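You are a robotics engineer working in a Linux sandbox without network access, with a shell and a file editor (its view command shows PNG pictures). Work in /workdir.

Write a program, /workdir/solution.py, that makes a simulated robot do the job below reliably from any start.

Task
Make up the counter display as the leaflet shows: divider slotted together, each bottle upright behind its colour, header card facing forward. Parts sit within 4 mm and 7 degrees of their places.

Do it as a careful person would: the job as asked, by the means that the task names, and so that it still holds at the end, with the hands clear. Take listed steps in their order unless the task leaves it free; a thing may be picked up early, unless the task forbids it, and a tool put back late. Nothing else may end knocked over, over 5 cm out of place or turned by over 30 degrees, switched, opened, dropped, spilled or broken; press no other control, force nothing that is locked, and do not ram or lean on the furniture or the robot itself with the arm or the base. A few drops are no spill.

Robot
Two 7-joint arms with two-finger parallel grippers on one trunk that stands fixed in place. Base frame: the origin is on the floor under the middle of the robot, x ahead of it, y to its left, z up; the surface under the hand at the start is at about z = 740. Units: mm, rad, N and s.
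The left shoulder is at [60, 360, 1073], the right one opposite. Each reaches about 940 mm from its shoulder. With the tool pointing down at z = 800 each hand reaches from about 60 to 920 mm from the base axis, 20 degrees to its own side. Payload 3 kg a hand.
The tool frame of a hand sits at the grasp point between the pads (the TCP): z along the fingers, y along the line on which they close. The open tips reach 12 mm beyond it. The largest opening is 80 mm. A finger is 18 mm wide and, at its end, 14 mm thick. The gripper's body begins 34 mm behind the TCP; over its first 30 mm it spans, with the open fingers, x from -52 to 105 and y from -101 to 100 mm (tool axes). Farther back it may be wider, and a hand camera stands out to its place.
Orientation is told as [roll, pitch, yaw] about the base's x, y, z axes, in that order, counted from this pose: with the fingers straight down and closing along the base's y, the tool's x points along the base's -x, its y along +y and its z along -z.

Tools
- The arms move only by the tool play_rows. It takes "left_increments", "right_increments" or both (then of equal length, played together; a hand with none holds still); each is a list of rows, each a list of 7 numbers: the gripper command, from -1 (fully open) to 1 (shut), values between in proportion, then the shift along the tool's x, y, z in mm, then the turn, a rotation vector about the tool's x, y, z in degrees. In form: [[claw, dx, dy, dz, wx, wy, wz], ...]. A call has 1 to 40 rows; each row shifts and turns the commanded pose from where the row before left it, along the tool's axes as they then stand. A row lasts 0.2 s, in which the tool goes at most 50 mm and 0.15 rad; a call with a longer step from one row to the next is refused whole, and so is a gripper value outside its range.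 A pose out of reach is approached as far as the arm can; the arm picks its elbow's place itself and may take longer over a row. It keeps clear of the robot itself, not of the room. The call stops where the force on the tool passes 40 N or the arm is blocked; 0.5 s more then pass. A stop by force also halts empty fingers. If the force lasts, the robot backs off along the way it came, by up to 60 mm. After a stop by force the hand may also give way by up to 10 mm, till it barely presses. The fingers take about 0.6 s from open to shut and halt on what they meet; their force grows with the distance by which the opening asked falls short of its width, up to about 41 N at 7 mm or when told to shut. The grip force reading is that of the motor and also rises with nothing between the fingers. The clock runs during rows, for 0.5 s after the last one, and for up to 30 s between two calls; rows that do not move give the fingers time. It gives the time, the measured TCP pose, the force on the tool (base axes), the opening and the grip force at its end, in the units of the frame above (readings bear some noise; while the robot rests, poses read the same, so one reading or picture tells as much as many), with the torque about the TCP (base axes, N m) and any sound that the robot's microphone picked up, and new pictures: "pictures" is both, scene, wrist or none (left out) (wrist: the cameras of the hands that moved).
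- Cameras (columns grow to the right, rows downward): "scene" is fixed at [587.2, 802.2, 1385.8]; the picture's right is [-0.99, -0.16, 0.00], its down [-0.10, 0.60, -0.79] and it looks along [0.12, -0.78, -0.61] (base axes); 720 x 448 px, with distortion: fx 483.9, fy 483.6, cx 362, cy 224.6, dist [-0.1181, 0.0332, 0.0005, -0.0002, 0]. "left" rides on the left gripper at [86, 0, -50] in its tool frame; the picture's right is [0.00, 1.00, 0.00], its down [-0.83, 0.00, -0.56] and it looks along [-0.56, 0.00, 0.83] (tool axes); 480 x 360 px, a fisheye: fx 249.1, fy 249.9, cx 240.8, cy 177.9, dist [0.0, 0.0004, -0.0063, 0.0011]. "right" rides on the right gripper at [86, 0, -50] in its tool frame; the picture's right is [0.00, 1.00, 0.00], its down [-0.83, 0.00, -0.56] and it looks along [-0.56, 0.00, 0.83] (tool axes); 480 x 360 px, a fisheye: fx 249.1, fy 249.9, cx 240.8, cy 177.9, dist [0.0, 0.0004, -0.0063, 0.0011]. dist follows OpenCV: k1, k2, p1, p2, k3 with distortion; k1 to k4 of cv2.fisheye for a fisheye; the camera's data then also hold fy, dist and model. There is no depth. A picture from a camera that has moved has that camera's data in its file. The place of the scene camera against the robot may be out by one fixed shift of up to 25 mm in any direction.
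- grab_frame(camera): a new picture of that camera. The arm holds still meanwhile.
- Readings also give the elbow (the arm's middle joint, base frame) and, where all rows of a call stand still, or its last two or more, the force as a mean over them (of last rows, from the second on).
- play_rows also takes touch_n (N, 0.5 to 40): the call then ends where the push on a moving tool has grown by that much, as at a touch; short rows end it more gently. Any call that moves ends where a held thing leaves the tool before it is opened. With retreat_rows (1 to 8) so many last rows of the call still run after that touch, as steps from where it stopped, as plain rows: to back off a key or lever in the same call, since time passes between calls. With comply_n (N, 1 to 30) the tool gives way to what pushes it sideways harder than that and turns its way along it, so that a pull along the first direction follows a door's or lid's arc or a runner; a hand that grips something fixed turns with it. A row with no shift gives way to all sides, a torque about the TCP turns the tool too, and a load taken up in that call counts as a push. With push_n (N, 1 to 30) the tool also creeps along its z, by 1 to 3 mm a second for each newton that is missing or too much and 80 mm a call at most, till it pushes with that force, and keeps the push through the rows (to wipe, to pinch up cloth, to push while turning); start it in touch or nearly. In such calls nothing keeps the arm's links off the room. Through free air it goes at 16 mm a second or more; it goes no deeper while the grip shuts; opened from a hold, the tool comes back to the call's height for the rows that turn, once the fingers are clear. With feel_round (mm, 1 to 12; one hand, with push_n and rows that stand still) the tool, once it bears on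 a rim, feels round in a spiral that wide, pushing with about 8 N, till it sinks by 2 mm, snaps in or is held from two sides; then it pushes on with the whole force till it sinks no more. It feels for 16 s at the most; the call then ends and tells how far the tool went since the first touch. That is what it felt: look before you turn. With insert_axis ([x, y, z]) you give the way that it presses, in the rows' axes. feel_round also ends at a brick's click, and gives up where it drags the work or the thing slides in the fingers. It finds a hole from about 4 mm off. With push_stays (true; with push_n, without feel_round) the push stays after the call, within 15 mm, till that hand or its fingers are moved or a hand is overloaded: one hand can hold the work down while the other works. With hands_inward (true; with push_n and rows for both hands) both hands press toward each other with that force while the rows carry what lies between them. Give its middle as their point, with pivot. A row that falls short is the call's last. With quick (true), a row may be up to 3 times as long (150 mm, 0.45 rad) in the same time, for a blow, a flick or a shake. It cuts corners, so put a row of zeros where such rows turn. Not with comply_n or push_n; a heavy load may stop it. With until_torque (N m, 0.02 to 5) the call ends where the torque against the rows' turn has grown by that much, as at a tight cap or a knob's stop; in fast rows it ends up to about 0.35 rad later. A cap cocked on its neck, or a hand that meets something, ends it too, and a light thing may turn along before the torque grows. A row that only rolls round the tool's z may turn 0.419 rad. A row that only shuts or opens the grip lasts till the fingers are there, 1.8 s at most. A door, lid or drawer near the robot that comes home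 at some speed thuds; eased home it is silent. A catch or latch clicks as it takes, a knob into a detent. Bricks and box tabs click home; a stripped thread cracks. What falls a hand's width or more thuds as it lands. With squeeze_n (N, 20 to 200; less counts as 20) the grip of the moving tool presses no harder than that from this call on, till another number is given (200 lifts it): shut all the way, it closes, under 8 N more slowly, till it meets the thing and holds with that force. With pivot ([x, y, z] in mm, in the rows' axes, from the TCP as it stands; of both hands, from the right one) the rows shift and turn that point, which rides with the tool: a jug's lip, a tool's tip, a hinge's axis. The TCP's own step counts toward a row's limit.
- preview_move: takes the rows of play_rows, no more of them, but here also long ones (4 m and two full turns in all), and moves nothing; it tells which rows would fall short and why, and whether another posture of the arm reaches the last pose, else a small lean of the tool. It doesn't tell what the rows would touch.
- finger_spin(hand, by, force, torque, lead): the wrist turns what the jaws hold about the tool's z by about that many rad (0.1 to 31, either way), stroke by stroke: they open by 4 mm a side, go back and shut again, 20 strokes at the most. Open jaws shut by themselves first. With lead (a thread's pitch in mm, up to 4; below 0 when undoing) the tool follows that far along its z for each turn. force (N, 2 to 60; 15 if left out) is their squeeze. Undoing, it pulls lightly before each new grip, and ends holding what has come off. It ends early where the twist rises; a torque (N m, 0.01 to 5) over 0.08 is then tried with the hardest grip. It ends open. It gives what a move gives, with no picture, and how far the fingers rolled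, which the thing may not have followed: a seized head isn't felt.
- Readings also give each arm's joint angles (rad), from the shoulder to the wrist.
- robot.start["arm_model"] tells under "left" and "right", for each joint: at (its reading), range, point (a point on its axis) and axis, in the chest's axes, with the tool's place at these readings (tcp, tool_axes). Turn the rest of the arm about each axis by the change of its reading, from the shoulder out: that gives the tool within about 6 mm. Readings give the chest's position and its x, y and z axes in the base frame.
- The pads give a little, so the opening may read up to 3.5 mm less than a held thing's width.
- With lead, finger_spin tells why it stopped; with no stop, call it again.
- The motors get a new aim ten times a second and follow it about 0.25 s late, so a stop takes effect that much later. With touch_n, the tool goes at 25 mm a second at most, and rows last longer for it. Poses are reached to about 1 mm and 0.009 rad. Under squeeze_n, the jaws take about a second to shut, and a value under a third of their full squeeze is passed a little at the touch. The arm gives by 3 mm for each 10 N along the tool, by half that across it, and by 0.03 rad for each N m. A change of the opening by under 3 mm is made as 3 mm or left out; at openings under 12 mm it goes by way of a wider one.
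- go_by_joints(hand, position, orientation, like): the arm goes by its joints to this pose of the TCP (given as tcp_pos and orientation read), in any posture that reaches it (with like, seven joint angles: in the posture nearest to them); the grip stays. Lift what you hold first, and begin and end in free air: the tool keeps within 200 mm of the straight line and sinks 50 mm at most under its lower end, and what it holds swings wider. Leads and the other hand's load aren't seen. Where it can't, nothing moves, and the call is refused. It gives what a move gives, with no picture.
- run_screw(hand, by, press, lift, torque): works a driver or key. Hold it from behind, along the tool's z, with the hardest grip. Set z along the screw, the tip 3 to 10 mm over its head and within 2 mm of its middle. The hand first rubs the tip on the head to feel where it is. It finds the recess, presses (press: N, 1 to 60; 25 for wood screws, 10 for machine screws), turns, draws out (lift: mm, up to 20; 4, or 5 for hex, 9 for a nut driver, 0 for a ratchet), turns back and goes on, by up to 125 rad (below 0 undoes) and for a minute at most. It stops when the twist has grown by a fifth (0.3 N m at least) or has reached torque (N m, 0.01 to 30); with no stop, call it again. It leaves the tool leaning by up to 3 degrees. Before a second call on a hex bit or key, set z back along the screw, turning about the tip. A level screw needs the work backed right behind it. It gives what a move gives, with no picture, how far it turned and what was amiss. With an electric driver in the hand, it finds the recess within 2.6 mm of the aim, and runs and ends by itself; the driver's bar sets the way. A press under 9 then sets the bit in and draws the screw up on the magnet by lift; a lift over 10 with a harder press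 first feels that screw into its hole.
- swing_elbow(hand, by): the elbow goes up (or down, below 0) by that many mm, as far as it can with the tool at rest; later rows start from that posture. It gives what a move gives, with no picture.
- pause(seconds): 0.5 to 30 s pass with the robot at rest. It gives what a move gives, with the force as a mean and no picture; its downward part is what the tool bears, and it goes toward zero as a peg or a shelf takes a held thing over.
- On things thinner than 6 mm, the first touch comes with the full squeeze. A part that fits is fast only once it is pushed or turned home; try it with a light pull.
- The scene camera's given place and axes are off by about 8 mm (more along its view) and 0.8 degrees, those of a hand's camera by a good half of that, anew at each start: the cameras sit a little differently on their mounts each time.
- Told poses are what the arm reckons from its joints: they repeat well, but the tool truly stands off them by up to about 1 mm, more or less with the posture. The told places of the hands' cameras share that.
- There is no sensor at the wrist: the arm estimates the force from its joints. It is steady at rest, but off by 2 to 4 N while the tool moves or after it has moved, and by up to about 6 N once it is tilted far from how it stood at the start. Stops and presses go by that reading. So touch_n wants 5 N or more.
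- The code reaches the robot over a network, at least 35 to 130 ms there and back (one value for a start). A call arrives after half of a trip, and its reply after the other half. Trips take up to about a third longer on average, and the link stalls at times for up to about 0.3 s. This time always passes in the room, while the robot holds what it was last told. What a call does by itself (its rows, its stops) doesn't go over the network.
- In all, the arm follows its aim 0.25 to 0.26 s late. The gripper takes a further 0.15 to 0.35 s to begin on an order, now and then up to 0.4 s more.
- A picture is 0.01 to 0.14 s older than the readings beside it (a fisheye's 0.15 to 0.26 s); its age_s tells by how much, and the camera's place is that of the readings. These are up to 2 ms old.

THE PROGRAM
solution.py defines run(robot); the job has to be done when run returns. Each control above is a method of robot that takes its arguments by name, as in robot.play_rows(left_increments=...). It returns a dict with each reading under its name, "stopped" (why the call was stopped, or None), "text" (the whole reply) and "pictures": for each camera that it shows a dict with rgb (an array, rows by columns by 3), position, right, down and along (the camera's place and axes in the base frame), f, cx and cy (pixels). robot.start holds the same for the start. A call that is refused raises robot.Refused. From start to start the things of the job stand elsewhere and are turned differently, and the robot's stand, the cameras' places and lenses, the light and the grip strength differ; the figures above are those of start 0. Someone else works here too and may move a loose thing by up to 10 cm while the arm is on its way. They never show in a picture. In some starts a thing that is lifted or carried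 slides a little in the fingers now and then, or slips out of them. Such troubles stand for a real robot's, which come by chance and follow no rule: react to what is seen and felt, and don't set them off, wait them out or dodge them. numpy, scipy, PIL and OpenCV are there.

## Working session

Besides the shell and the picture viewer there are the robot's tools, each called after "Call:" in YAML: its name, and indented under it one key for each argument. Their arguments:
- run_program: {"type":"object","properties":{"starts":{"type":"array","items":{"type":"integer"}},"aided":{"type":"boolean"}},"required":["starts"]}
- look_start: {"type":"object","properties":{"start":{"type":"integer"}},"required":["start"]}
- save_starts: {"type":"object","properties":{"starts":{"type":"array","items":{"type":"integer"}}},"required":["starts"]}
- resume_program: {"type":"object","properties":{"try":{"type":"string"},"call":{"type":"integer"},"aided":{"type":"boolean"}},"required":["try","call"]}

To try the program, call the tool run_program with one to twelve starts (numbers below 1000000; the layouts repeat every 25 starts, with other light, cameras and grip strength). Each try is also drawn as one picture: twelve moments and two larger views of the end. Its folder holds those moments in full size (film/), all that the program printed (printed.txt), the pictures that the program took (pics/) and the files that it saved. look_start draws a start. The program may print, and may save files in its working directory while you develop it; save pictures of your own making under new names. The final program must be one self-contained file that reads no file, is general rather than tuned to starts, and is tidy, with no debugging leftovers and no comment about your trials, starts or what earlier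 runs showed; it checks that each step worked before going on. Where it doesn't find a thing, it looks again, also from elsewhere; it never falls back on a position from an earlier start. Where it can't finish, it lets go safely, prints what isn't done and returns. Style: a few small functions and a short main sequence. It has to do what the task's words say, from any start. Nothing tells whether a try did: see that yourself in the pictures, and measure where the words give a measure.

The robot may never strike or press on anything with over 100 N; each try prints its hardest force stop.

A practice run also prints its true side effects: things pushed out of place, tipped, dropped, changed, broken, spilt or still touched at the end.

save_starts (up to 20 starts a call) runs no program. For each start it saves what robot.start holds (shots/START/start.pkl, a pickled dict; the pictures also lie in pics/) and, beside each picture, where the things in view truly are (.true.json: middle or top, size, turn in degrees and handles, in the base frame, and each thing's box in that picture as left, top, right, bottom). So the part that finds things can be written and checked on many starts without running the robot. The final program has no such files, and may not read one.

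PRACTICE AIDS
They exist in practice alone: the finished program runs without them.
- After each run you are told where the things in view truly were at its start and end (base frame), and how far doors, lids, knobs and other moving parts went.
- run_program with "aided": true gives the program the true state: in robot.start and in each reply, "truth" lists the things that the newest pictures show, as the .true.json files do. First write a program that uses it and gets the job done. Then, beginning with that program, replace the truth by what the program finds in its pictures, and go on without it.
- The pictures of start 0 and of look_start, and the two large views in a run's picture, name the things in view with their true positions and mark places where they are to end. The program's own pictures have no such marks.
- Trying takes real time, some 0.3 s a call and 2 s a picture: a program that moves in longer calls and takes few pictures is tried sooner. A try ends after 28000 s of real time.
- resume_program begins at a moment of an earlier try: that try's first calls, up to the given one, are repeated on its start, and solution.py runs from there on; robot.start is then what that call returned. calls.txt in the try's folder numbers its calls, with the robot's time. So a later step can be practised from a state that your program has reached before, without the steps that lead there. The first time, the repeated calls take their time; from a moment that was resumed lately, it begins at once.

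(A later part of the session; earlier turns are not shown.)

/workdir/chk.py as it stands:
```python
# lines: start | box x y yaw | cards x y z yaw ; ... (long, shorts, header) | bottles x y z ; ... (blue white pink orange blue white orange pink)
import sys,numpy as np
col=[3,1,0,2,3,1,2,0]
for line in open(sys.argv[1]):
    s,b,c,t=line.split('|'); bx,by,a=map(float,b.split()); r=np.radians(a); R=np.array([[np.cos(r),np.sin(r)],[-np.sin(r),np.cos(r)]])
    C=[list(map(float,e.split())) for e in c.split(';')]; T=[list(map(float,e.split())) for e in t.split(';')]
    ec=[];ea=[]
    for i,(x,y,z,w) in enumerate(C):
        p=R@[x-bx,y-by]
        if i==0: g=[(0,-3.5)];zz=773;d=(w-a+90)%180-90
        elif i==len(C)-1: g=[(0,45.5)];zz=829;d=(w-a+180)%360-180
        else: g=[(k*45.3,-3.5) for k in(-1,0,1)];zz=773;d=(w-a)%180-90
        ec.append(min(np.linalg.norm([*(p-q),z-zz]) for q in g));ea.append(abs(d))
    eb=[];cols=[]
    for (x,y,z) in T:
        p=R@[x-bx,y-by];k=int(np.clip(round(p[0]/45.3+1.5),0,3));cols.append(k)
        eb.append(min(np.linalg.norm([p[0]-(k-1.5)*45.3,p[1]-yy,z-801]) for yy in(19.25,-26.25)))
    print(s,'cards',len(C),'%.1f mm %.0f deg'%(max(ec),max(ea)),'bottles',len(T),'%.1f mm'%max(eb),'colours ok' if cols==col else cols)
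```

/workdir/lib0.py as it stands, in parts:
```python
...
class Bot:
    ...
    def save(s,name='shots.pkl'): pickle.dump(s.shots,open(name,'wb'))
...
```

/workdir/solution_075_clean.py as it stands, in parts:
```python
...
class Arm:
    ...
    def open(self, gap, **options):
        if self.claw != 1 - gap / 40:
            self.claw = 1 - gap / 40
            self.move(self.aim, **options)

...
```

Call:
run_program:
  starts: [299,300,301,302,303,304,305,306,307,308,309,310]

```text
start 299: the program ran to its end; ended at 806 s after 557 calls; force stops 0; side effects: none; picture: runs/076_start299/film.png
truly, at the start (base frame, mm): counter box middle [750.0, -43.0, 771.0], turned -140.0 degrees; long divider strip middle [744.0, 243.0, 777.0], turned -105.0 degrees; short divider strip middle [585.0, 285.0, 777.0], turned -105.0 degrees; short divider strip middle [638.0, 271.0, 777.0], turned -105.0 degrees; short divider strip middle [691.0, 257.0, 777.0], turned -105.0 degrees; header card middle [796.0, 229.0, 833.0], turned -105.0 degrees; blue display bottle middle [582.0, -176.0, 797.0], turned -133.0 degrees; white display bottle middle [489.0, -272.0, 797.0], turned -101.0 degrees; pink display bottle middle [558.0, -299.0, 797.0], turned -107.0 degrees; orange display bottle middle [629.0, -255.0, 797.0], turned -110.0 degrees; blue display bottle middle [642.0, -434.0, 797.0], turned -85.0 degrees; white display bottle middle [797.0, -258.0, 797.0], turned -99.0 degrees; orange display bottle middle [689.0, -345.0, 797.0], turned -98.0 degrees; pink display bottle middle [841.0, -370.0, 797.0], turned -154.0 degrees; purple display bottle middle [625.0, -332.0, 797.0], turned -67.0 degrees; strip stand middle [691.0, 257.0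, 752.0], turned -105.0 degrees
truly, at the end (base frame, mm): counter box middle [689.0, -18.0, 771.0], turned -93.0 degrees; long divider strip middle [685.0, -17.0, 773.0], turned -93.0 degrees; short divider strip middle [686.0, -18.0, 773.0], turned -4.0 degrees; short divider strip middle [688.0, 28.0, 773.0], turned -3.0 degrees; short divider strip middle [683.0, -62.0, 773.0], turned -4.0 degrees; header card middle [735.0, -20.0, 829.0], turned -93.0 degrees; blue display bottle middle [705.0, -87.0, 801.0], turned 160.0 degrees; white display bottle middle [665.0, 6.0, 801.0], turned -160.0 degrees; pink display bottle middle [712.0, 48.0, 801.0], turned -161.0 degrees; orange display bottle middle [709.0, -42.0, 801.0], turned -168.0 degrees; blue display bottle middle [660.0, -85.0, 801.0], turned -125.0 degrees; white display bottle middle [710.0, 2.0, 801.0], turned -155.0 degrees; orange display bottle middle [662.0, -39.0, 801.0], turned -147.0 degrees; pink display bottle middle [666.0, 51.0, 801.0], turned 159.0 degrees; purple display bottle middle [625.0, -332.0, 797.0], turned -67.0 degrees
The display is made up.

start 300: the program ran to its end; ended at 879 s after 613 calls; force stops 0; side effects: none; picture: runs/076_start300/film.png
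truly, at the start (base frame, mm): counter box middle [808.0, 113.0, 771.0], turned -12.0 degrees; long divider strip middle [765.0, 358.0, 777.0], turned -76.0 degrees; short divider strip middle [605.0, 319.0, 777.0], turned -76.0 degrees; short divider strip middle [659.0, 332.0, 777.0], turned -76.0 degrees; short divider strip middle [712.0, 345.0, 777.0], turned -76.0 degrees; header card middle [817.0, 371.0, 833.0], turned -76.0 degrees; blue display bottle middle [670.0, -41.0, 797.0], turned -144.0 degrees; white display bottle middle [589.0, -137.0, 797.0], turned -75.0 degrees; pink display bottle middle [623.0, -311.0, 797.0], turned -90.0 degrees; orange display bottle middle [734.0, -135.0, 797.0], turned -116.0 degrees; blue display bottle middle [740.0, -295.0, 797.0], turned -93.0 degrees; white display bottle middle [889.0, -101.0, 797.0], turned -61.0 degrees; orange display bottle middle [860.0, -212.0, 797.0], turned -103.0 degrees; pink display bottle middle [904.0, -302.0, 797.0], turned -80.0 degrees; purple display bottle middle [725.0, -232.0, 797.0], turned -67.0 degrees; strip stand middle [712.0, 345.0, 752.0], turned -76.0 degrees
truly, at the end (base frame, mm): counter box middle [620.0, 75.0, 771.0], turned -12.0 degrees; long divider strip middle [620.0, 72.0, 773.0], turned 168.0 degrees; short divider strip middle [620.0, 72.0, 773.0], turned 78.0 degrees; short divider strip middle [575.0, 82.0, 773.0], turned 78.0 degrees; short divider strip middle [664.0, 62.0, 773.0], turned -102.0 degrees; header card middle [631.0, 120.0, 829.0], turned -12.0 degrees; blue display bottle middle [691.0, 80.0, 801.0], turned -139.0 degrees; white display bottle middle [603.0, 100.0, 801.0], turned -65.0 degrees; pink display bottle middle [558.0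, 109.0, 801.0], turned -62.0 degrees; orange display bottle middle [647.0, 90.0, 801.0], turned -102.0 degrees; blue display bottle middle [682.0, 36.0, 801.0], turned -66.0 degrees; white display bottle middle [591.0, 54.0, 801.0], turned -46.0 degrees; orange display bottle middle [639.0, 46.0, 801.0], turned -84.0 degrees; pink display bottle middle [549.0, 65.0, 801.0], turned -51.0 degrees
The display is made up.

start 301: the program ran to its end; ended at 983 s after 645 calls; force stops 0; side effects: none; picture: runs/076_start301/film.png
truly, at the start (base frame, mm): counter box middle [808.0, 72.0, 771.0], turned -19.0 degrees; long divider strip middle [784.0, 254.0, 777.0], turned -75.0 degrees; short divider strip middle [624.0, 211.0, 777.0], turned -75.0 degrees; short divider strip middle [677.0, 225.0, 777.0], turned -75.0 degrees; short divider strip middle [731.0, 240.0, 777.0], turned -75.0 degrees; header card middle [835.0, 268.0, 833.0], turned -75.0 degrees; blue display bottle middle [764.0, -75.0, 797.0], turned 147.0 degrees; white display bottle middle [656.0, -202.0, 797.0], turned -86.0 degrees; pink display bottle middle [565.0, -374.0, 797.0], turned -99.0 degrees; orange display bottle middle [670.0, -98.0, 797.0], turned -97.0 degrees; blue display bottle middle [693.0, -419.0, 797.0], turned -62.0 degrees; white display bottle middle [846.0, -209.0, 797.0], turned -87.0 degrees; orange display bottle middle [733.0, -186.0, 797.0], turned -128.0 degrees; pink display bottle middle [887.0, -395.0, 797.0], turned -47.0 degrees; strip stand middle [731.0, 240.0, 752.0], turned -75.0 degrees; purple display bottle middle [725.0, -282.0, 797.0], turned -67.0 degrees
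truly, at the end (base frame, mm): counter box middle [653.0, 52.0, 771.0], turned -19.0 degrees; long divider strip middle [652.0, 48.0, 773.0], turned 162.0 degrees; short divider strip middle [652.0, 48.0, 773.0], turned 69.0 degrees; short divider strip middle [609.0, 62.0, 773.0], turned 71.0 degrees; short divider strip middle [695.0, 34.0, 773.0], turned 70.0 degrees; header card middle [667.0, 94.0, 829.0], turned -19.0 degrees; blue display bottle middle [723.0, 49.0, 801.0], turned 151.0 degrees; white display bottle middle [639.0, 78.0, 801.0], turned -75.0 degrees; pink display bottle middle [594.0, 91.0, 801.0], turned -70.0 degrees; orange display bottle middle [682.0, 63.0, 801.0], turned -94.0 degrees; blue display bottle middle [709.0, 5.0, 801.0], turned -30.0 degrees; white display bottle middle [623.0, 34.0, 801.0], turned -72.0 degrees; orange display bottle middle [667.0, 20.0, 801.0], turned -116.0 degrees; pink display bottle middle [580.0, 48.0, 801.0], turned -18.0 degrees
The display is made up.

start 302: the program ran to its end; ended at 900 s after 603 calls; force stops 0; side effects: none; picture: runs/076_start302/film.png
truly, at the start (base frame, mm): counter box middle [770.0, -114.0, 771.0], turned 15.0 degrees; long divider strip middle [820.0, 210.0, 777.0], turned -85.0 degrees; short divider strip middle [655.0, 195.0, 777.0], turned -85.0 degrees; short divider strip middle [710.0, 200.0, 777.0], turned -85.0 degrees; short divider strip middle [765.0, 205.0, 777.0], turned -85.0 degrees; header card middle [873.0, 214.0, 833.0], turned -85.0 degrees; blue display bottle middle [752.0, -237.0, 797.0], turned -97.0 degrees; white display bottle middle [598.0, -310.0, 797.0], turned 24.0 degrees; pink display bottle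 middle [599.0, -452.0, 797.0], turned -126.0 degrees; orange display bottle middle [601.0, -182.0, 797.0], turned -135.0 degrees; blue display bottle middle [680.0, -464.0, 797.0], turned 173.0 degrees; white display bottle middle [825.0, -241.0, 797.0], turned -92.0 degrees; orange display bottle middle [746.0, -302.0, 797.0], turned -76.0 degrees; pink display bottle middle [777.0, -476.0, 797.0], turned -35.0 degrees; purple display bottle middle [725.0, -382.0, 797.0], turned -67.0 degrees; strip stand middle [765.0, 205.0, 752.0], turned -85.0 degrees
truly, at the end (base frame, mm): counter box middle [658.0, -25.0, 771.0], turned 16.0 degrees; long divider strip middle [659.0, -28.0, 773.0], turned 16.0 degrees; short divider strip middle [659.0, -29.0, 773.0], turned -73.0 degrees; short divider strip middle [615.0, -41.0, 773.0], turned -73.0 degrees; short divider strip middle [702.0, -16.0, 773.0], turned -74.0 degrees; header card middle [646.0, 17.0, 829.0], turned 16.0 degrees; blue display bottle middle [718.0, 12.0, 801.0], turned -76.0 degrees; white display bottle middle [645.0, -55.0, 801.0], turned 80.0 degrees; pink display bottle middle [587.0, -25.0, 801.0], turned -55.0 degrees; orange display bottle middle [675.0, 0.0, 801.0], turned -91.0 degrees; blue display bottle middle [731.0, -33.0, 801.0], turned -116.0 degrees; white display bottle middle [631.0, -13.0, 801.0], turned -40.0 degrees; orange display bottle middle [687.0, -44.0, 801.0], turned -19.0 degrees; pink display bottle middle [601.0, -70.0, 801.0], turned 36.0 degrees; purple display bottle middle [725.0, -382.0, 797.0], turned -67.0 degrees
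The display is made up.

start 303: the program ran to its end; ended at 858 s after 566 calls; force stops 0; side effects: none; picture: runs/076_start303/film.png
truly, at the start (base frame, mm): counter box middle [620.0, 122.0, 771.0], turned 101.0 degrees; long divider strip middle [747.0, 333.0, 777.0], turned -87.0 degrees; short divider strip middle [582.0, 324.0, 777.0], turned -87.0 degrees; short divider strip middle [637.0, 327.0, 777.0], turned -87.0 degrees; short divider strip middle [692.0, 330.0, 777.0], turned -87.0 degrees; header card middle [800.0, 336.0, 833.0], turned -87.0 degrees; blue display bottle middle [496.0, -132.0, 797.0], turned -148.0 degrees; white display bottle middle [488.0, -215.0, 797.0], turned -98.0 degrees; pink display bottle middle [509.0, -339.0, 797.0], turned -86.0 degrees; orange display bottle middle [639.0, -82.0, 797.0], turned -100.0 degrees; blue display bottle middle [575.0, -327.0, 797.0], turned -89.0 degrees; white display bottle middle [720.0, -70.0, 797.0], turned -100.0 degrees; orange display bottle middle [715.0, -258.0, 797.0], turned -112.0 degrees; pink display bottle middle [774.0, -321.0, 797.0], turned -95.0 degrees; purple display bottle middle [575.0, -232.0, 797.0], turned -67.0 degrees; strip stand middle [692.0, 330.0, 752.0], turned -87.0 degrees
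truly, at the end (base frame, mm): counter box middle [625.0, 108.0, 771.0], turned 130.0 degrees; long divider strip middle [627.0, 110.0, 773.0], turned -50.0 degrees; short divider strip middle [627.0, 111.0, 773.0], turned -140.0 degrees; short divider strip middle [657.0, 76.0, 773.0], turned -139.0 degrees; short divider strip middle [597.0, 145.0, 773.0], turned -141.0 degrees; header card middle [590.0, 79.0, 829.0], turned 130.0 degrees; blue display bottle middle [566.0, 147.0, 801.0], turned -1.0 degrees; white display bottle middle [659.0, 109.0, 801.0], turned 59.0 degrees; pink display bottle middle [687.0, 75.0, 801.0], turned 87.0 degrees; orange display bottle middle [593.0, 114.0, 801.0], turned 51.0 degrees; blue display bottle middle [600.0, 177.0, 801.0], turned 80.0 degrees; white display bottle middle [624.0, 79.0, 801.0], turned 52.0 degrees; orange display bottle middle [630.0, 143.0, 801.0], turned 55.0 degrees; pink display bottle middle [654.0, 44.0, 801.0], turned 77.0 degrees; purple display bottle middle [575.0, -232.0, 797.0], turned -67.0 degrees
The display is made up.

start 304: the program ran to its end; ended at 786 s after 536 calls; force stops 0; side effects: none; picture: runs/076_start304/film.png
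truly, at the start (base frame, mm): counter box middle [605.0, -41.0, 771.0], turned 46.0 degrees; long divider strip middle [543.0, 309.0, 777.0], turned -69.0 degrees; short divider strip middle [389.0, 249.0, 777.0], turned -69.0 degrees; short divider strip middle [441.0, 269.0, 777.0], turned -69.0 degrees; short divider strip middle [492.0, 289.0, 777.0], turned -69.0 degrees; header card middle [593.0, 329.0, 833.0], turned -69.0 degrees; blue display bottle middle [461.0, -109.0, 797.0], turned -119.0 degrees; white display bottle middle [429.0, -226.0, 797.0], turned -87.0 degrees; pink display bottle middle [421.0, -295.0, 797.0], turned -119.0 degrees; orange display bottle middle [500.0, -200.0, 797.0], turned -114.0 degrees; blue display bottle middle [501.0, -402.0, 797.0], turned -100.0 degrees; white display bottle middle [620.0, -204.0, 797.0], turned -118.0 degrees; orange display bottle middle [679.0, -297.0, 797.0], turned -112.0 degrees; pink display bottle middle [666.0, -390.0, 797.0], turned 55.0 degrees; purple display bottle middle [525.0, -282.0, 797.0], turned -67.0 degrees; strip stand middle [492.0, 289.0, 752.0], turned -69.0 degrees
truly, at the end (base frame, mm): counter box middle [605.0, -37.0, 771.0], turned 49.0 degrees; long divider strip middle [608.0, -39.0, 773.0], turned 48.0 degrees; short divider strip middle [608.0, -39.0, 773.0], turned 138.0 degrees; short divider strip middle [577.0, -73.0, 773.0], turned -41.0 degrees; short divider strip middle [638.0, -5.0, 773.0], turned 137.0 degrees; header card middle [571.0, -7.0, 829.0], turned 49.0 degrees; blue display bottle middle [636.0, 26.0, 801.0], turned -58.0 degrees; white display bottle middle [609.0, -71.0, 801.0], turned -13.0 degrees; pink display bottle middle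 [545.0, -75.0, 801.0], turned -36.0 degrees; orange display bottle middle [605.0, -7.0, 801.0], turned -41.0 degrees; blue display bottle middle [669.0, -5.0, 801.0], turned -4.0 degrees; white display bottle middle [576.0, -40.0, 801.0], turned -40.0 degrees; orange display bottle middle [640.0, -37.0, 801.0], turned -25.0 degrees; pink display bottle middle [580.0, -104.0, 801.0], turned 151.0 degrees; purple display bottle middle [525.0, -282.0, 797.0], turned -67.0 degrees; strip stand middle [496.0, 291.0, 752.0], turned -69.0 degrees
The display is made up.

start 305: the program ran to its end; ended at 1241 s after 810 calls; force stops 0; side effects: none; picture: runs/076_start305/film.png
truly, at the start (base frame, mm): counter box middle [770.0, -122.0, 771.0], turned -17.0 degrees; long divider strip middle [790.0, 183.0, 777.0], turned -75.0 degrees; short divider strip middle [631.0, 140.0, 777.0], turned -75.0 degrees; short divider strip middle [684.0, 154.0, 777.0], turned -75.0 degrees; short divider strip middle [737.0, 169.0, 777.0], turned -75.0 degrees; header card middle [842.0, 197.0, 833.0], turned -75.0 degrees; blue display bottle middle [616.0, -237.0, 797.0], turned -125.0 degrees; white display bottle middle [586.0, -332.0, 797.0], turned -52.0 degrees; pink display bottle middle [603.0, -412.0, 797.0], turned -117.0 degrees; orange display bottle middle [698.0, -289.0, 797.0], turned -102.0 degrees; blue display bottle middle [700.0, -502.0, 797.0], turned 42.0 degrees; white display bottle middle [839.0, -297.0, 797.0], turned 73.0 degrees; orange display bottle middle [927.0, -315.0, 797.0], turned -112.0 degrees; pink display bottle middle [815.0, -509.0, 797.0], turned -154.0 degrees; purple display bottle middle [725.0, -382.0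, 797.0], turned -67.0 degrees; strip stand middle [737.0, 169.0, 752.0], turned -75.0 degrees
truly, at the end (base frame, mm): counter box middle [656.0, -59.0, 771.0], turned -18.0 degrees; long divider strip middle [655.0, -62.0, 773.0], turned 162.0 degrees; short divider strip middle [656.0, -63.0, 773.0], turned 72.0 degrees; short divider strip middle [612.0, -49.0, 773.0], turned 74.0 degrees; short divider strip middle [699.0, -76.0, 773.0], turned 72.0 degrees; header card middle [670.0, -17.0, 829.0], turned -18.0 degrees; blue display bottle middle [728.0, -61.0, 801.0], turned -110.0 degrees; white display bottle middle [641.0, -34.0, 801.0], turned -28.0 degrees; pink display bottle middle [597.0, -19.0, 801.0], turned -84.0 degrees; orange display bottle middle [685.0, -47.0, 801.0], turned -81.0 degrees; blue display bottle middle [714.0, -105.0, 801.0], turned 91.0 degrees; white display bottle middle [628.0, -78.0, 801.0], turned 96.0 degrees; orange display bottle middle [670.0, -90.0, 801.0], turned -88.0 degrees; pink display bottle middle [584.0, -64.0, 801.0], turned 19.0 degrees; purple display bottle middle [725.0, -382.0, 797.0], turned -67.0 degrees
The display is made up.

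start 306: the program ran to its end; ended at 942 s after 611 calls; force stops 0; side effects: none; picture: runs/076_start306/film.png
truly, at the start (base frame, mm): counter box middle [744.0, 64.0, 771.0], turned 131.0 degrees; long divider strip middle [806.0, 312.0, 777.0], turned -60.0 degrees; short divider strip middle [662.0, 231.0, 777.0], turned -60.0 degrees; short divider strip middle [710.0, 258.0, 777.0], turned -60.0 degrees; short divider strip middle [758.0, 285.0, 777.0], turned -60.0 degrees; header card middle [852.0, 339.0, 833.0], turned -60.0 degrees; blue display bottle middle [674.0, -144.0, 797.0], turned -128.0 degrees; white display bottle middle [660.0, -220.0, 797.0], turned -76.0 degrees; pink display bottle middle [672.0, -306.0, 797.0], turned -53.0 degrees; orange display bottle middle [772.0, -109.0, 797.0], turned -104.0 degrees; blue display bottle middle [776.0, -359.0, 797.0], turned -74.0 degrees; white display bottle middle [886.0, -90.0, 797.0], turned -96.0 degrees; orange display bottle middle [894.0, -226.0, 797.0], turned -83.0 degrees; pink display bottle middle [920.0, -333.0, 797.0], turned -38.0 degrees; strip stand middle [758.0, 285.0, 752.0], turned -60.0 degrees; purple display bottle middle [775.0, -232.0, 797.0], turned -67.0 degrees
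truly, at the end (base frame, mm): counter box middle [683.0, 31.0, 771.0], turned 130.0 degrees; long divider strip middle [685.0, 34.0, 773.0], turned -50.0 degrees; short divider strip middle [685.0, 34.0, 773.0], turned -140.0 degrees; short divider strip middle [714.0, -1.0, 773.0], turned 41.0 degrees; short divider strip middle [656.0, 68.0, 773.0], turned -140.0 degrees; header card middle [647.0, 2.0, 829.0], turned 130.0 degrees; blue display bottle middle [623.0, 71.0, 801.0], turned 28.0 degrees; white display bottle middle [717.0, 31.0, 801.0], turned 86.0 degrees; pink display bottle middle [710.0, -34.0, 801.0], turned 117.0 degrees; orange display bottle middle [654.0, 36.0, 801.0], turned 51.0 degrees; blue display bottle middle [660.0, 101.0, 801.0], turned 101.0 degrees; white display bottle middle [681.0, 2.0, 801.0], turned 61.0 degrees; orange display bottle middle [688.0, 66.0, 801.0], turned 82.0 degrees; pink display bottle middle [746.0, -4.0, 801.0], turned 135.0 degrees
The display is made up.

start 307: the program ran to its end; ended at 859 s after 585 calls; force stops 0; side effects: none; picture: runs/076_start307/film.png
truly, at the start (base frame, mm): counter box middle [758.0, 187.0, 771.0], turned 167.0 degrees; long divider strip middle [673.0, 416.0, 777.0], turned -88.0 degrees; short divider strip middle [508.0, 410.0, 777.0], turned -88.0 degrees; short divider strip middle [563.0, 412.0, 777.0], turned -88.0 degrees; short divider strip middle [618.0, 414.0, 777.0], turned -88.0 degrees; header card middle [726.0, 418.0, 833.0], turned -88.0 degrees; blue display bottle middle [553.0, 0.0, 797.0], turned -122.0 degrees; white display bottle middle [536.0, -116.0, 797.0], turned -101.0 degrees; pink display bottle middle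 [548.0, -302.0, 797.0], turned 48.0 degrees; orange display bottle middle [647.0, -67.0, 797.0], turned -113.0 degrees; blue display bottle middle [519.0, -219.0, 797.0], turned -74.0 degrees; white display bottle middle [754.0, -60.0, 797.0], turned -109.0 degrees; orange display bottle middle [845.0, -174.0, 797.0], turned -104.0 degrees; pink display bottle middle [798.0, -277.0, 797.0], turned -59.0 degrees; purple display bottle middle [625.0, -182.0, 797.0], turned -67.0 degrees; strip stand middle [618.0, 414.0, 752.0], turned -88.0 degrees
truly, at the end (base frame, mm): counter box middle [646.0, 92.0, 771.0], turned 136.0 degrees; long divider strip middle [649.0, 95.0, 773.0], turned -44.0 degrees; short divider strip middle [649.0, 95.0, 773.0], turned -134.0 degrees; short divider strip middle [682.0, 63.0, 773.0], turned -134.0 degrees; short divider strip middle [616.0, 126.0, 773.0], turned -134.0 degrees; header card middle [616.0, 60.0, 829.0], turned 136.0 degrees; blue display bottle middle [584.0, 125.0, 801.0], turned 23.0 degrees; white display bottle middle [680.0, 96.0, 801.0], turned 53.0 degrees; pink display bottle middle [714.0, 65.0, 801.0], turned -138.0 degrees; orange display bottle middle [615.0, 94.0, 801.0], turned 41.0 degrees; blue display bottle middle [615.0, 159.0, 801.0], turned 91.0 degrees; white display bottle middle [649.0, 63.0, 801.0], turned 50.0 degrees; orange display bottle middle [647.0, 127.0, 801.0], turned 63.0 degrees; pink display bottle middle [682.0, 31.0, 801.0], turned 116.0 degrees; strip stand middle [622.0, 414.0, 752.0], turned -87.0 degrees
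The display is made up.

start 308: the program ran to its end; ended at 802 s after 540 calls; force stops 0; side effects: none; picture: runs/076_start308/film.png
truly, at the start (base frame, mm): counter box middle [522.0, 23.0, 771.0], turned 145.0 degrees; long divider strip middle [649.0, 275.0, 777.0], turned -74.0 degrees; short divider strip middle [490.0, 231.0, 777.0], turned -74.0 degrees; short divider strip middle [543.0, 245.0, 777.0], turned -74.0 degrees; short divider strip middle [596.0, 260.0, 777.0], turned -74.0 degrees; header card middle [700.0, 289.0, 833.0], turned -74.0 degrees; blue display bottle middle [414.0, -168.0, 797.0], turned -141.0 degrees; white display bottle middle [453.0, -287.0, 797.0], turned -95.0 degrees; pink display bottle middle [373.0, -352.0, 797.0], turned -74.0 degrees; orange display bottle middle [519.0, -128.0, 797.0], turned -109.0 degrees; blue display bottle middle [514.0, -358.0, 797.0], turned -156.0 degrees; white display bottle middle [683.0, -126.0, 797.0], turned -70.0 degrees; orange display bottle middle [724.0, -208.0, 797.0], turned 117.0 degrees; pink display bottle middle [628.0, -278.0, 797.0], turned -78.0 degrees; purple display bottle middle [525.0, -282.0, 797.0], turned -67.0 degrees; strip stand middle [596.0, 260.0, 752.0], turned -74.0 degrees
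truly, at the end (base frame, mm): counter box middle [522.0, 24.0, 771.0], turned 144.0 degrees; long divider strip middle [524.0, 28.0, 773.0], turned 144.0 degrees; short divider strip middle [524.0, 27.0, 773.0], turned -125.0 degrees; short divider strip middle [561.0, 1.0, 773.0], turned -126.0 degrees; short divider strip middle [487.0, 54.0, 773.0], turned -125.0 degrees; header card middle [496.0, -12.0, 829.0], turned 144.0 degrees; blue display bottle middle [455.0, 49.0, 801.0], turned 20.0 degrees; white display bottle middle [555.0, 34.0, 801.0], turned 84.0 degrees; pink display bottle middle [592.0, 7.0, 801.0], turned 114.0 degrees; orange display bottle middle [492.0, 23.0, 801.0], turned 53.0 degrees; blue display bottle middle [482.0, 87.0, 801.0], turned 32.0 degrees; white display bottle middle [530.0, -3.0, 801.0], turned 98.0 degrees; orange display bottle middle [518.0, 60.0, 801.0], turned -68.0 degrees; pink display bottle middle [565.0, -31.0, 801.0], turned 103.0 degrees; purple display bottle middle [525.0, -282.0, 797.0], turned -67.0 degrees; strip stand middle [597.0, 260.0, 752.0], turned -74.0 degrees
The display is made up.

start 309: the program ran to its end; ended at 1060 s after 658 calls; force stops 0; side effects: none; picture: runs/076_start309/film.png
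truly, at the start (base frame, mm): counter box middle [760.0, 134.0, 771.0], turned 174.0 degrees; long divider strip middle [875.0, 406.0, 777.0], turned -120.0 degrees; short divider strip middle [732.0, 489.0, 777.0], turned -120.0 degrees; short divider strip middle [780.0, 462.0, 777.0], turned -120.0 degrees; short divider strip middle [827.0, 434.0, 777.0], turned -120.0 degrees; header card middle [921.0, 379.0, 833.0], turned -120.0 degrees; blue display bottle middle [633.0, 16.0, 797.0], turned -139.0 degrees; white display bottle middle [637.0, -173.0, 797.0], turned -44.0 degrees; pink display bottle middle [646.0, -308.0, 797.0], turned -82.0 degrees; orange display bottle middle [665.0, -83.0, 797.0], turned -128.0 degrees; blue display bottle middle [725.0, -249.0, 797.0], turned -94.0 degrees; white display bottle middle [804.0, -37.0, 797.0], turned -72.0 degrees; orange display bottle middle [824.0, -164.0, 797.0], turned -142.0 degrees; pink display bottle middle [938.0, -161.0, 797.0], turned -90.0 degrees; purple display bottle middle [725.0, -182.0, 797.0], turned -67.0 degrees; strip stand middle [827.0, 434.0, 752.0], turned -120.0 degrees
truly, at the end (base frame, mm): counter box middle [636.0, 37.0, 771.0], turned 174.0 degrees; long divider strip middle [637.0, 41.0, 773.0], turned 174.0 degrees; short divider strip middle [637.0, 40.0, 773.0], turned -95.0 degrees; short divider strip middle [682.0, 35.0, 773.0], turned -96.0 degrees; short divider strip middle [592.0, 46.0, 773.0], turned -96.0 degrees; header card middle [630.0, -9.0, 829.0], turned 174.0 degrees; blue display bottle middle [566.0, 25.0, 801.0], turned 46.0 degrees; white display bottle middle [662.0, 60.0, 801.0], turned 158.0 degrees; pink display bottle middle [701.0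, 10.0, 801.0], turned 132.0 degrees; orange display bottle middle [612.0, 21.0, 801.0], turned 66.0 degrees; blue display bottle middle [571.0, 70.0, 801.0], turned 116.0 degrees; white display bottle middle [656.0, 16.0, 801.0], turned 124.0 degrees; orange display bottle middle [616.0, 65.0, 801.0], turned 63.0 degrees; pink display bottle middle [707.0, 56.0, 801.0], turned 117.0 degrees
The display is made up.

start 310: the program ran to its end; ended at 987 s after 691 calls; force stops 0; side effects: none; picture: runs/076_start310/film.png
truly, at the start (base frame, mm): counter box middle [651.0, 32.0, 771.0], turned -119.0 degrees; long divider strip middle [771.0, 247.0, 777.0], turned -112.0 degrees; short divider strip middle [618.0, 309.0, 777.0], turned -112.0 degrees; short divider strip middle [669.0, 288.0, 777.0], turned -112.0 degrees; short divider strip middle [720.0, 268.0, 777.0], turned -112.0 degrees; header card middle [821.0, 228.0, 833.0], turned -112.0 degrees; blue display bottle middle [678.0, -131.0, 797.0], turned -83.0 degrees; white display bottle middle [582.0, -272.0, 797.0], turned -104.0 degrees; pink display bottle middle [550.0, -392.0, 797.0], turned -108.0 degrees; orange display bottle middle [601.0, -204.0, 797.0], turned -75.0 degrees; blue display bottle middle [655.0, -401.0, 797.0], turned -72.0 degrees; white display bottle middle [877.0, -82.0, 797.0], turned -87.0 degrees; orange display bottle middle [837.0, -189.0, 797.0], turned -130.0 degrees; pink display bottle middle [743.0, -256.0, 797.0], turned -99.0 degrees; purple display bottle middle [675.0, -282.0, 797.0], turned -67.0 degrees; strip stand middle [720.0, 268.0, 752.0], turned -112.0 degrees
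truly, at the end (base frame, mm): counter box middle [654.0, 26.0, 771.0], turned -117.0 degrees; long divider strip middle [651.0, 28.0, 773.0], turned -118.0 degrees; short divider strip middle [650.0, 28.0, 773.0], turned -26.0 degrees; short divider strip middle [629.0, -13.0, 773.0], turned -28.0 degrees; header card middle [693.0, 6.0, 829.0], turned -117.0 degrees; blue display bottle middle [641.0, -44.0, 801.0], turned -174.0 degrees; white display bottle middle [641.0, 57.0, 801.0], turned 175.0 degrees; pink display bottle middle [661.0, 98.0, 801.0], turned -176.0 degrees; orange display bottle middle [661.0, -3.0, 801.0], turned -162.0 degrees; blue display bottle middle [600.0, -23.0, 801.0], turned -150.0 degrees; white display bottle middle [681.0, 37.0, 801.0], turned 143.0 degrees; orange display bottle middle [619.0, 17.0, 801.0], turned 145.0 degrees; pink display bottle middle [702.0, 78.0, 801.0], turned -179.0 degrees; purple display bottle middle [675.0, -282.0, 797.0], turned -67.0 degrees
The display is made up.
```

```bash
cd /workdir && ./sm 076 && W=150 ./lg 076_start310 | grep -E "find_card|seated|entered" | head -30; ls runs/076_start310/film runs/076_start310/pics | tail -30
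```

```text
== 076_start299
557 cpu 58.18
== 076_start300
613 cpu 59.75
== 076_start301
155 SETBACK the box is not where it was
267 from side [1.1 0.9 7.1] 1.90 near [2.2 -0.2 2.0] 1.45
279 from side [-1.8 0.1 -0.6] 1.88 near [-1.9 0.1 -0.6] 1.89
286 SETBACK the box is not where it was
645 cpu 68.57
== 076_start302
603 cpu 58.72
== 076_start303
566 cpu 54.54
== 076_start304
536 cpu 51.30
== 076_start305
236 from side [10.2 -19.7 -41.4] 1.92 near [-0.4 1.8 -1.6] 0.83
248 from side [2.6 0.2 -0.1] 1.94 near [2.6 0.0 -0.2] 1.87
545 SETBACK a bottle doesn't go in
587 SETBACK something slipped out of the right hand
622 SETBACK something slipped out of the right hand
675 SETBACK something slipped out of the right hand
810 cpu 85.94
== 076_start306
611 cpu 59.90
== 076_start307
585 cpu 57.74
== 076_start308
540 cpu 52.24
== 076_start309
543 SETBACK a pink bottle is out of reach or leaves the hand no room
658 cpu 106.54
== 076_start310
213 from side [1.3 -4.1 -8.3] 1.83 near [-0.2 -0.9 0.9] 1.42
225 from side [-0.5 0.7 0.4] 1.94 near [-0.6 0.7 0.3] 1.94
382 SETBACK something slipped out of the right hand
593 SETBACK a bottle doesn't go in
691 cpu 66.53
93 find_card header [0.5 110.2 8.0 1.9 0.0 0.0] 0.98
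113 find_card long strip [0.4 54.7 8.0 -0.4 0.0 -0.0] 0.86
131 entered [3.4 -0.4 3.5 0.0 0.3 -0.1]
132 seated [3.1 -0.2 0.3 -0.1 0.1 -0.1]
151 find_card long strip [-0.5 -4.1 4.0 0.0 0.0 -0.6] 0.89
156 find_card short strip 1 [-0.9 -110.5 8.0 -1.3 0.0 -0.0] 0.80
175 entered [2.4 0.2 3.0 0.2 0.1 0.2]
176 seated [3.6 0.7 -0.2 0.2 -0.1 0.2]
184 find_card short strip 1 [0.3 -3.5 4.0 0.0 0.0 91.5] 0.89
189 find_card short strip 2 [-0.4 -56.6 8.0 -1.9 0.0 -0.0] 0.84
207 entered [1.0 9.5 64.7 0.1 -4.3 -0.2]
232 entered [-3.3 0.1 3.0 0.1 0.1 -0.2]
233 seated [-2.1 0.3 -0.5 0.1 0.1 -0.2]
241 find_card short strip 2 [-45.5 -3.4 4.0 0.0 0.0 89.6] 0.84
246 find_card short strip 3 [-0.2 -1.2 8.0 -1.3 0.0 0.0] 0.77
265 entered [3.1 -0.0 3.5 -0.1 -0.0 0.1]
266 seated [3.2 -0.1 0.2 -0.1 -0.0 0.1]
274 find_card short strip 3 [46.3 -3.4 4.0 0.0 0.0 89.4] 0.83
316 seated [-0.3 0.3 5.0 0.1 -0.0 -0.0]
344 seated [-0.5 -0.3 0.3 0.1 0.1 0.2]
424 seated [-0.3 0.2 -0.2 -0.1 0.0 -0.3]
451 seated [-0.2 0.1 0.4 0.1 -0.1 -0.0]
516 seated [-0.7 0.6 -0.2 -0.1 0.1 -0.1]
543 seated [0.1 0.0 0.6 0.1 0.1 0.0]
570 seated [0.5 -0.3 -0.1 -0.1 -0.2 -0.1]
616 seated [0.1 0.4 0.7 -0.1 -0.2 -0.3]
626 find_card header [-82.4 110.0 5.0 1.0 -3.3 0.0] 0.66
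643 entered [-1.3 0.4 2.9 0.0 0.1 0.0]
644 seated [-1.2 0.7 0.3 0.0 0.1 0.0]
651 find_card header [0.4 42.7 4.0 0.0 0.0 0.2] 0.92
674_right.json
674_right.png
679_left.json
679_left.png
684_left.json
684_left.png
690_left.json
690_left.png
693_left.json
693_left.png
705_left.json
705_left.png
710_left.json
710_left.png
714_left.json
714_left.png
723_left.json
723_left.png
729_right.json
729_right.png
733_right.json
733_right.png
736_right.json
736_right.png
739_right.json
739_right.png
742_right.json
742_right.png
745_right.json
745_right.png
```

View /workdir/runs/076_start310/film.png

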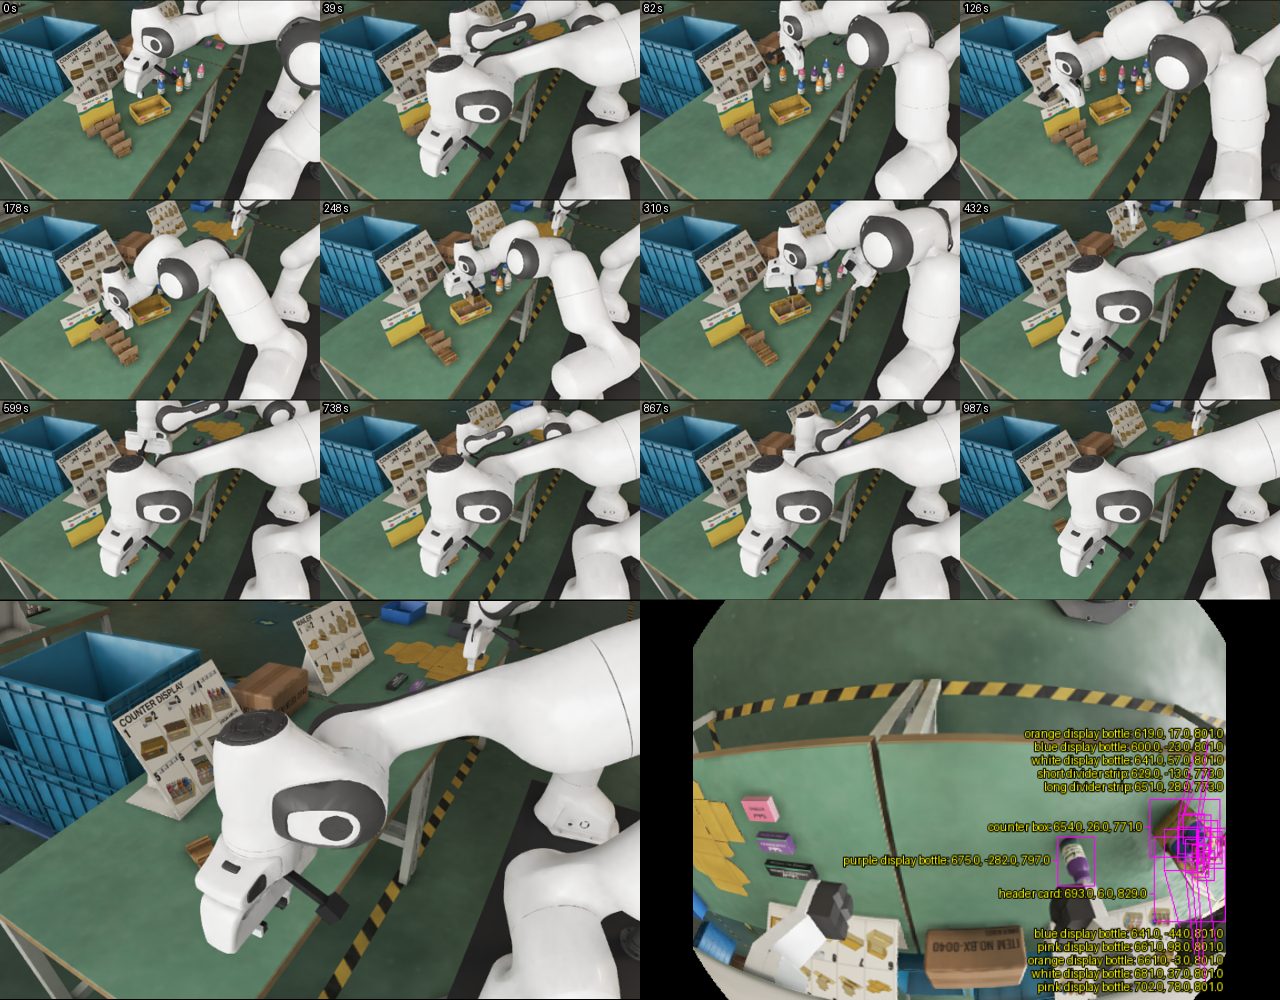

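```bash
cd /workdir && python - <<'EOF'
from PIL import Image
fs=['674_right','690_left','714_left','723_left','742_right','745_right']
ims=[Image.open(f'runs/076_start310/pics/{f}.png') for f in fs]
W=Image.new('RGB',(480*3,720))
for i,im in enumerate(ims): W.paste(im,(480*(i%3),360*(i//3)))
W.save('v/a.png')
EOF
cat > e076.txt <<'EOF'
299|689 -18 -93|685 -17 773 -93;686 -18 773 -4;688 28 773 -3;683 -62 773 -4;735 -20 829 -93|705 -87 801;665 6 801;712 48 801;709 -42 801;660 -85 801;710 2 801;662 -39 801;666 51 801
300|620 75 -12|620 72 773 168;620 72 773 78;575 82 773 78;664 62 773 -102;631 120 829 -12|691 80 801;603 100 801;558 109 801;647 90 801;682 36 801;591 54 801;639 46 801;549 65 801
301|653 52 -19|652 48 773 162;652 48 773 69;609 62 773 71;695 34 773 70;667 94 829 -19|723 49 801;639 78 801;594 91 801;682 63 801;709 5 801;623 34 801;667 20 801;580 48 801
302|658 -25 16|659 -28 773 16;659 -29 773 -73;615 -41 773 -73;702 -16 773 -74;646 17 829 16|718 12 801;645 -55 801;587 -25 801;675 0 801;731 -33 801;631 -13 801;687 -44 801;601 -70 801
303|625 108 130|627 110 773 -50;627 111 773 -140;657 76 773 -139;597 145 773 -141;590 79 829 130|566 147 801;659 109 801;687 75 801;593 114 801;600 177 801;624 79 801;630 143 801;654 44 801
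304|605 -37 49|608 -39 773 48;608 -39 773 138;577 -73 773 -41;638 -5 773 137;571 -7 829 49|636 26 801;609 -71 801;545 -75 801;605 -7 801;669 -5 801;576 -40 801;640 -37 801;580 -104 801
305|656 -59 -18|655 -62 773 162;656 -63 773 72;612 -49 773 74;699 -76 773 72;670 -17 829 -18|728 -61 801;641 -34 801;597 -19 801;685 -47 801;714 -105 801;628 -78 801;670 -90 801;584 -64 801
306|683 31 130|685 34 773 -50;685 34 773 -140;714 -1 773 41;656 68 773 -140;647 2 829 130|623 71 801;717 31 801;710 -34 801;654 36 801;660 101 801;681 2 801;688 66 801;746 -4 801
307|646 92 136|649 95 773 -44;649 95 773 -134;682 63 773 -134;616 126 773 -134;616 60 829 136|584 125 801;680 96 801;714 65 801;615 94 801;615 159 801;649 63 801;647 127 801;682 31 801
308|522 24 144|524 28 773 144;524 27 773 -125;561 1 773 -126;487 54 773 -125;496 -12 829 144|455 49 801;555 34 801;592 7 801;492 23 801;482 87 801;530 -3 801;518 60 801;565 -31 801
309|636 37 174|637 41 773 174;637 40 773 -95;682 35 773 -96;592 46 773 -96;630 -9 829 174|566 25 801;662 60 801;701 10 801;612 21 801;571 70 801;656 16 801;616 65 801;707 56 801
310|654 26 -117|651 28 773 -118;650 28 773 -26;629 -13 773 -28;693 6 829 -117|641 -44 801;641 57 801;661 98 801;661 -3 801;600 -23 801;681 37 801;619 17 801;702 78 801
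EOF
python chk.py e076.txt
```

```text
299 cards 5 1.1 mm 1 deg bottles 8 2.0 mm colours ok
300 cards 5 1.6 mm 0 deg bottles 8 2.7 mm colours ok
301 cards 5 1.4 mm 2 deg bottles 8 1.7 mm colours ok
302 cards 5 1.8 mm 1 deg bottles 8 2.1 mm colours ok
303 cards 5 1.6 mm 1 deg bottles 8 2.9 mm colours ok
304 cards 5 1.0 mm 2 deg bottles 8 2.1 mm colours ok
305 cards 5 1.3 mm 2 deg bottles 8 1.9 mm colours ok
306 cards 5 1.2 mm 1 deg bottles 8 2.0 mm colours ok
307 cards 5 1.8 mm 0 deg bottles 8 1.6 mm colours ok
308 cards 5 1.2 mm 1 deg bottles 8 2.2 mm colours ok
309 cards 5 1.5 mm 1 deg bottles 8 1.0 mm colours ok
310 cards 4 1.7 mm 1 deg bottles 8 1.5 mm colours ok
```

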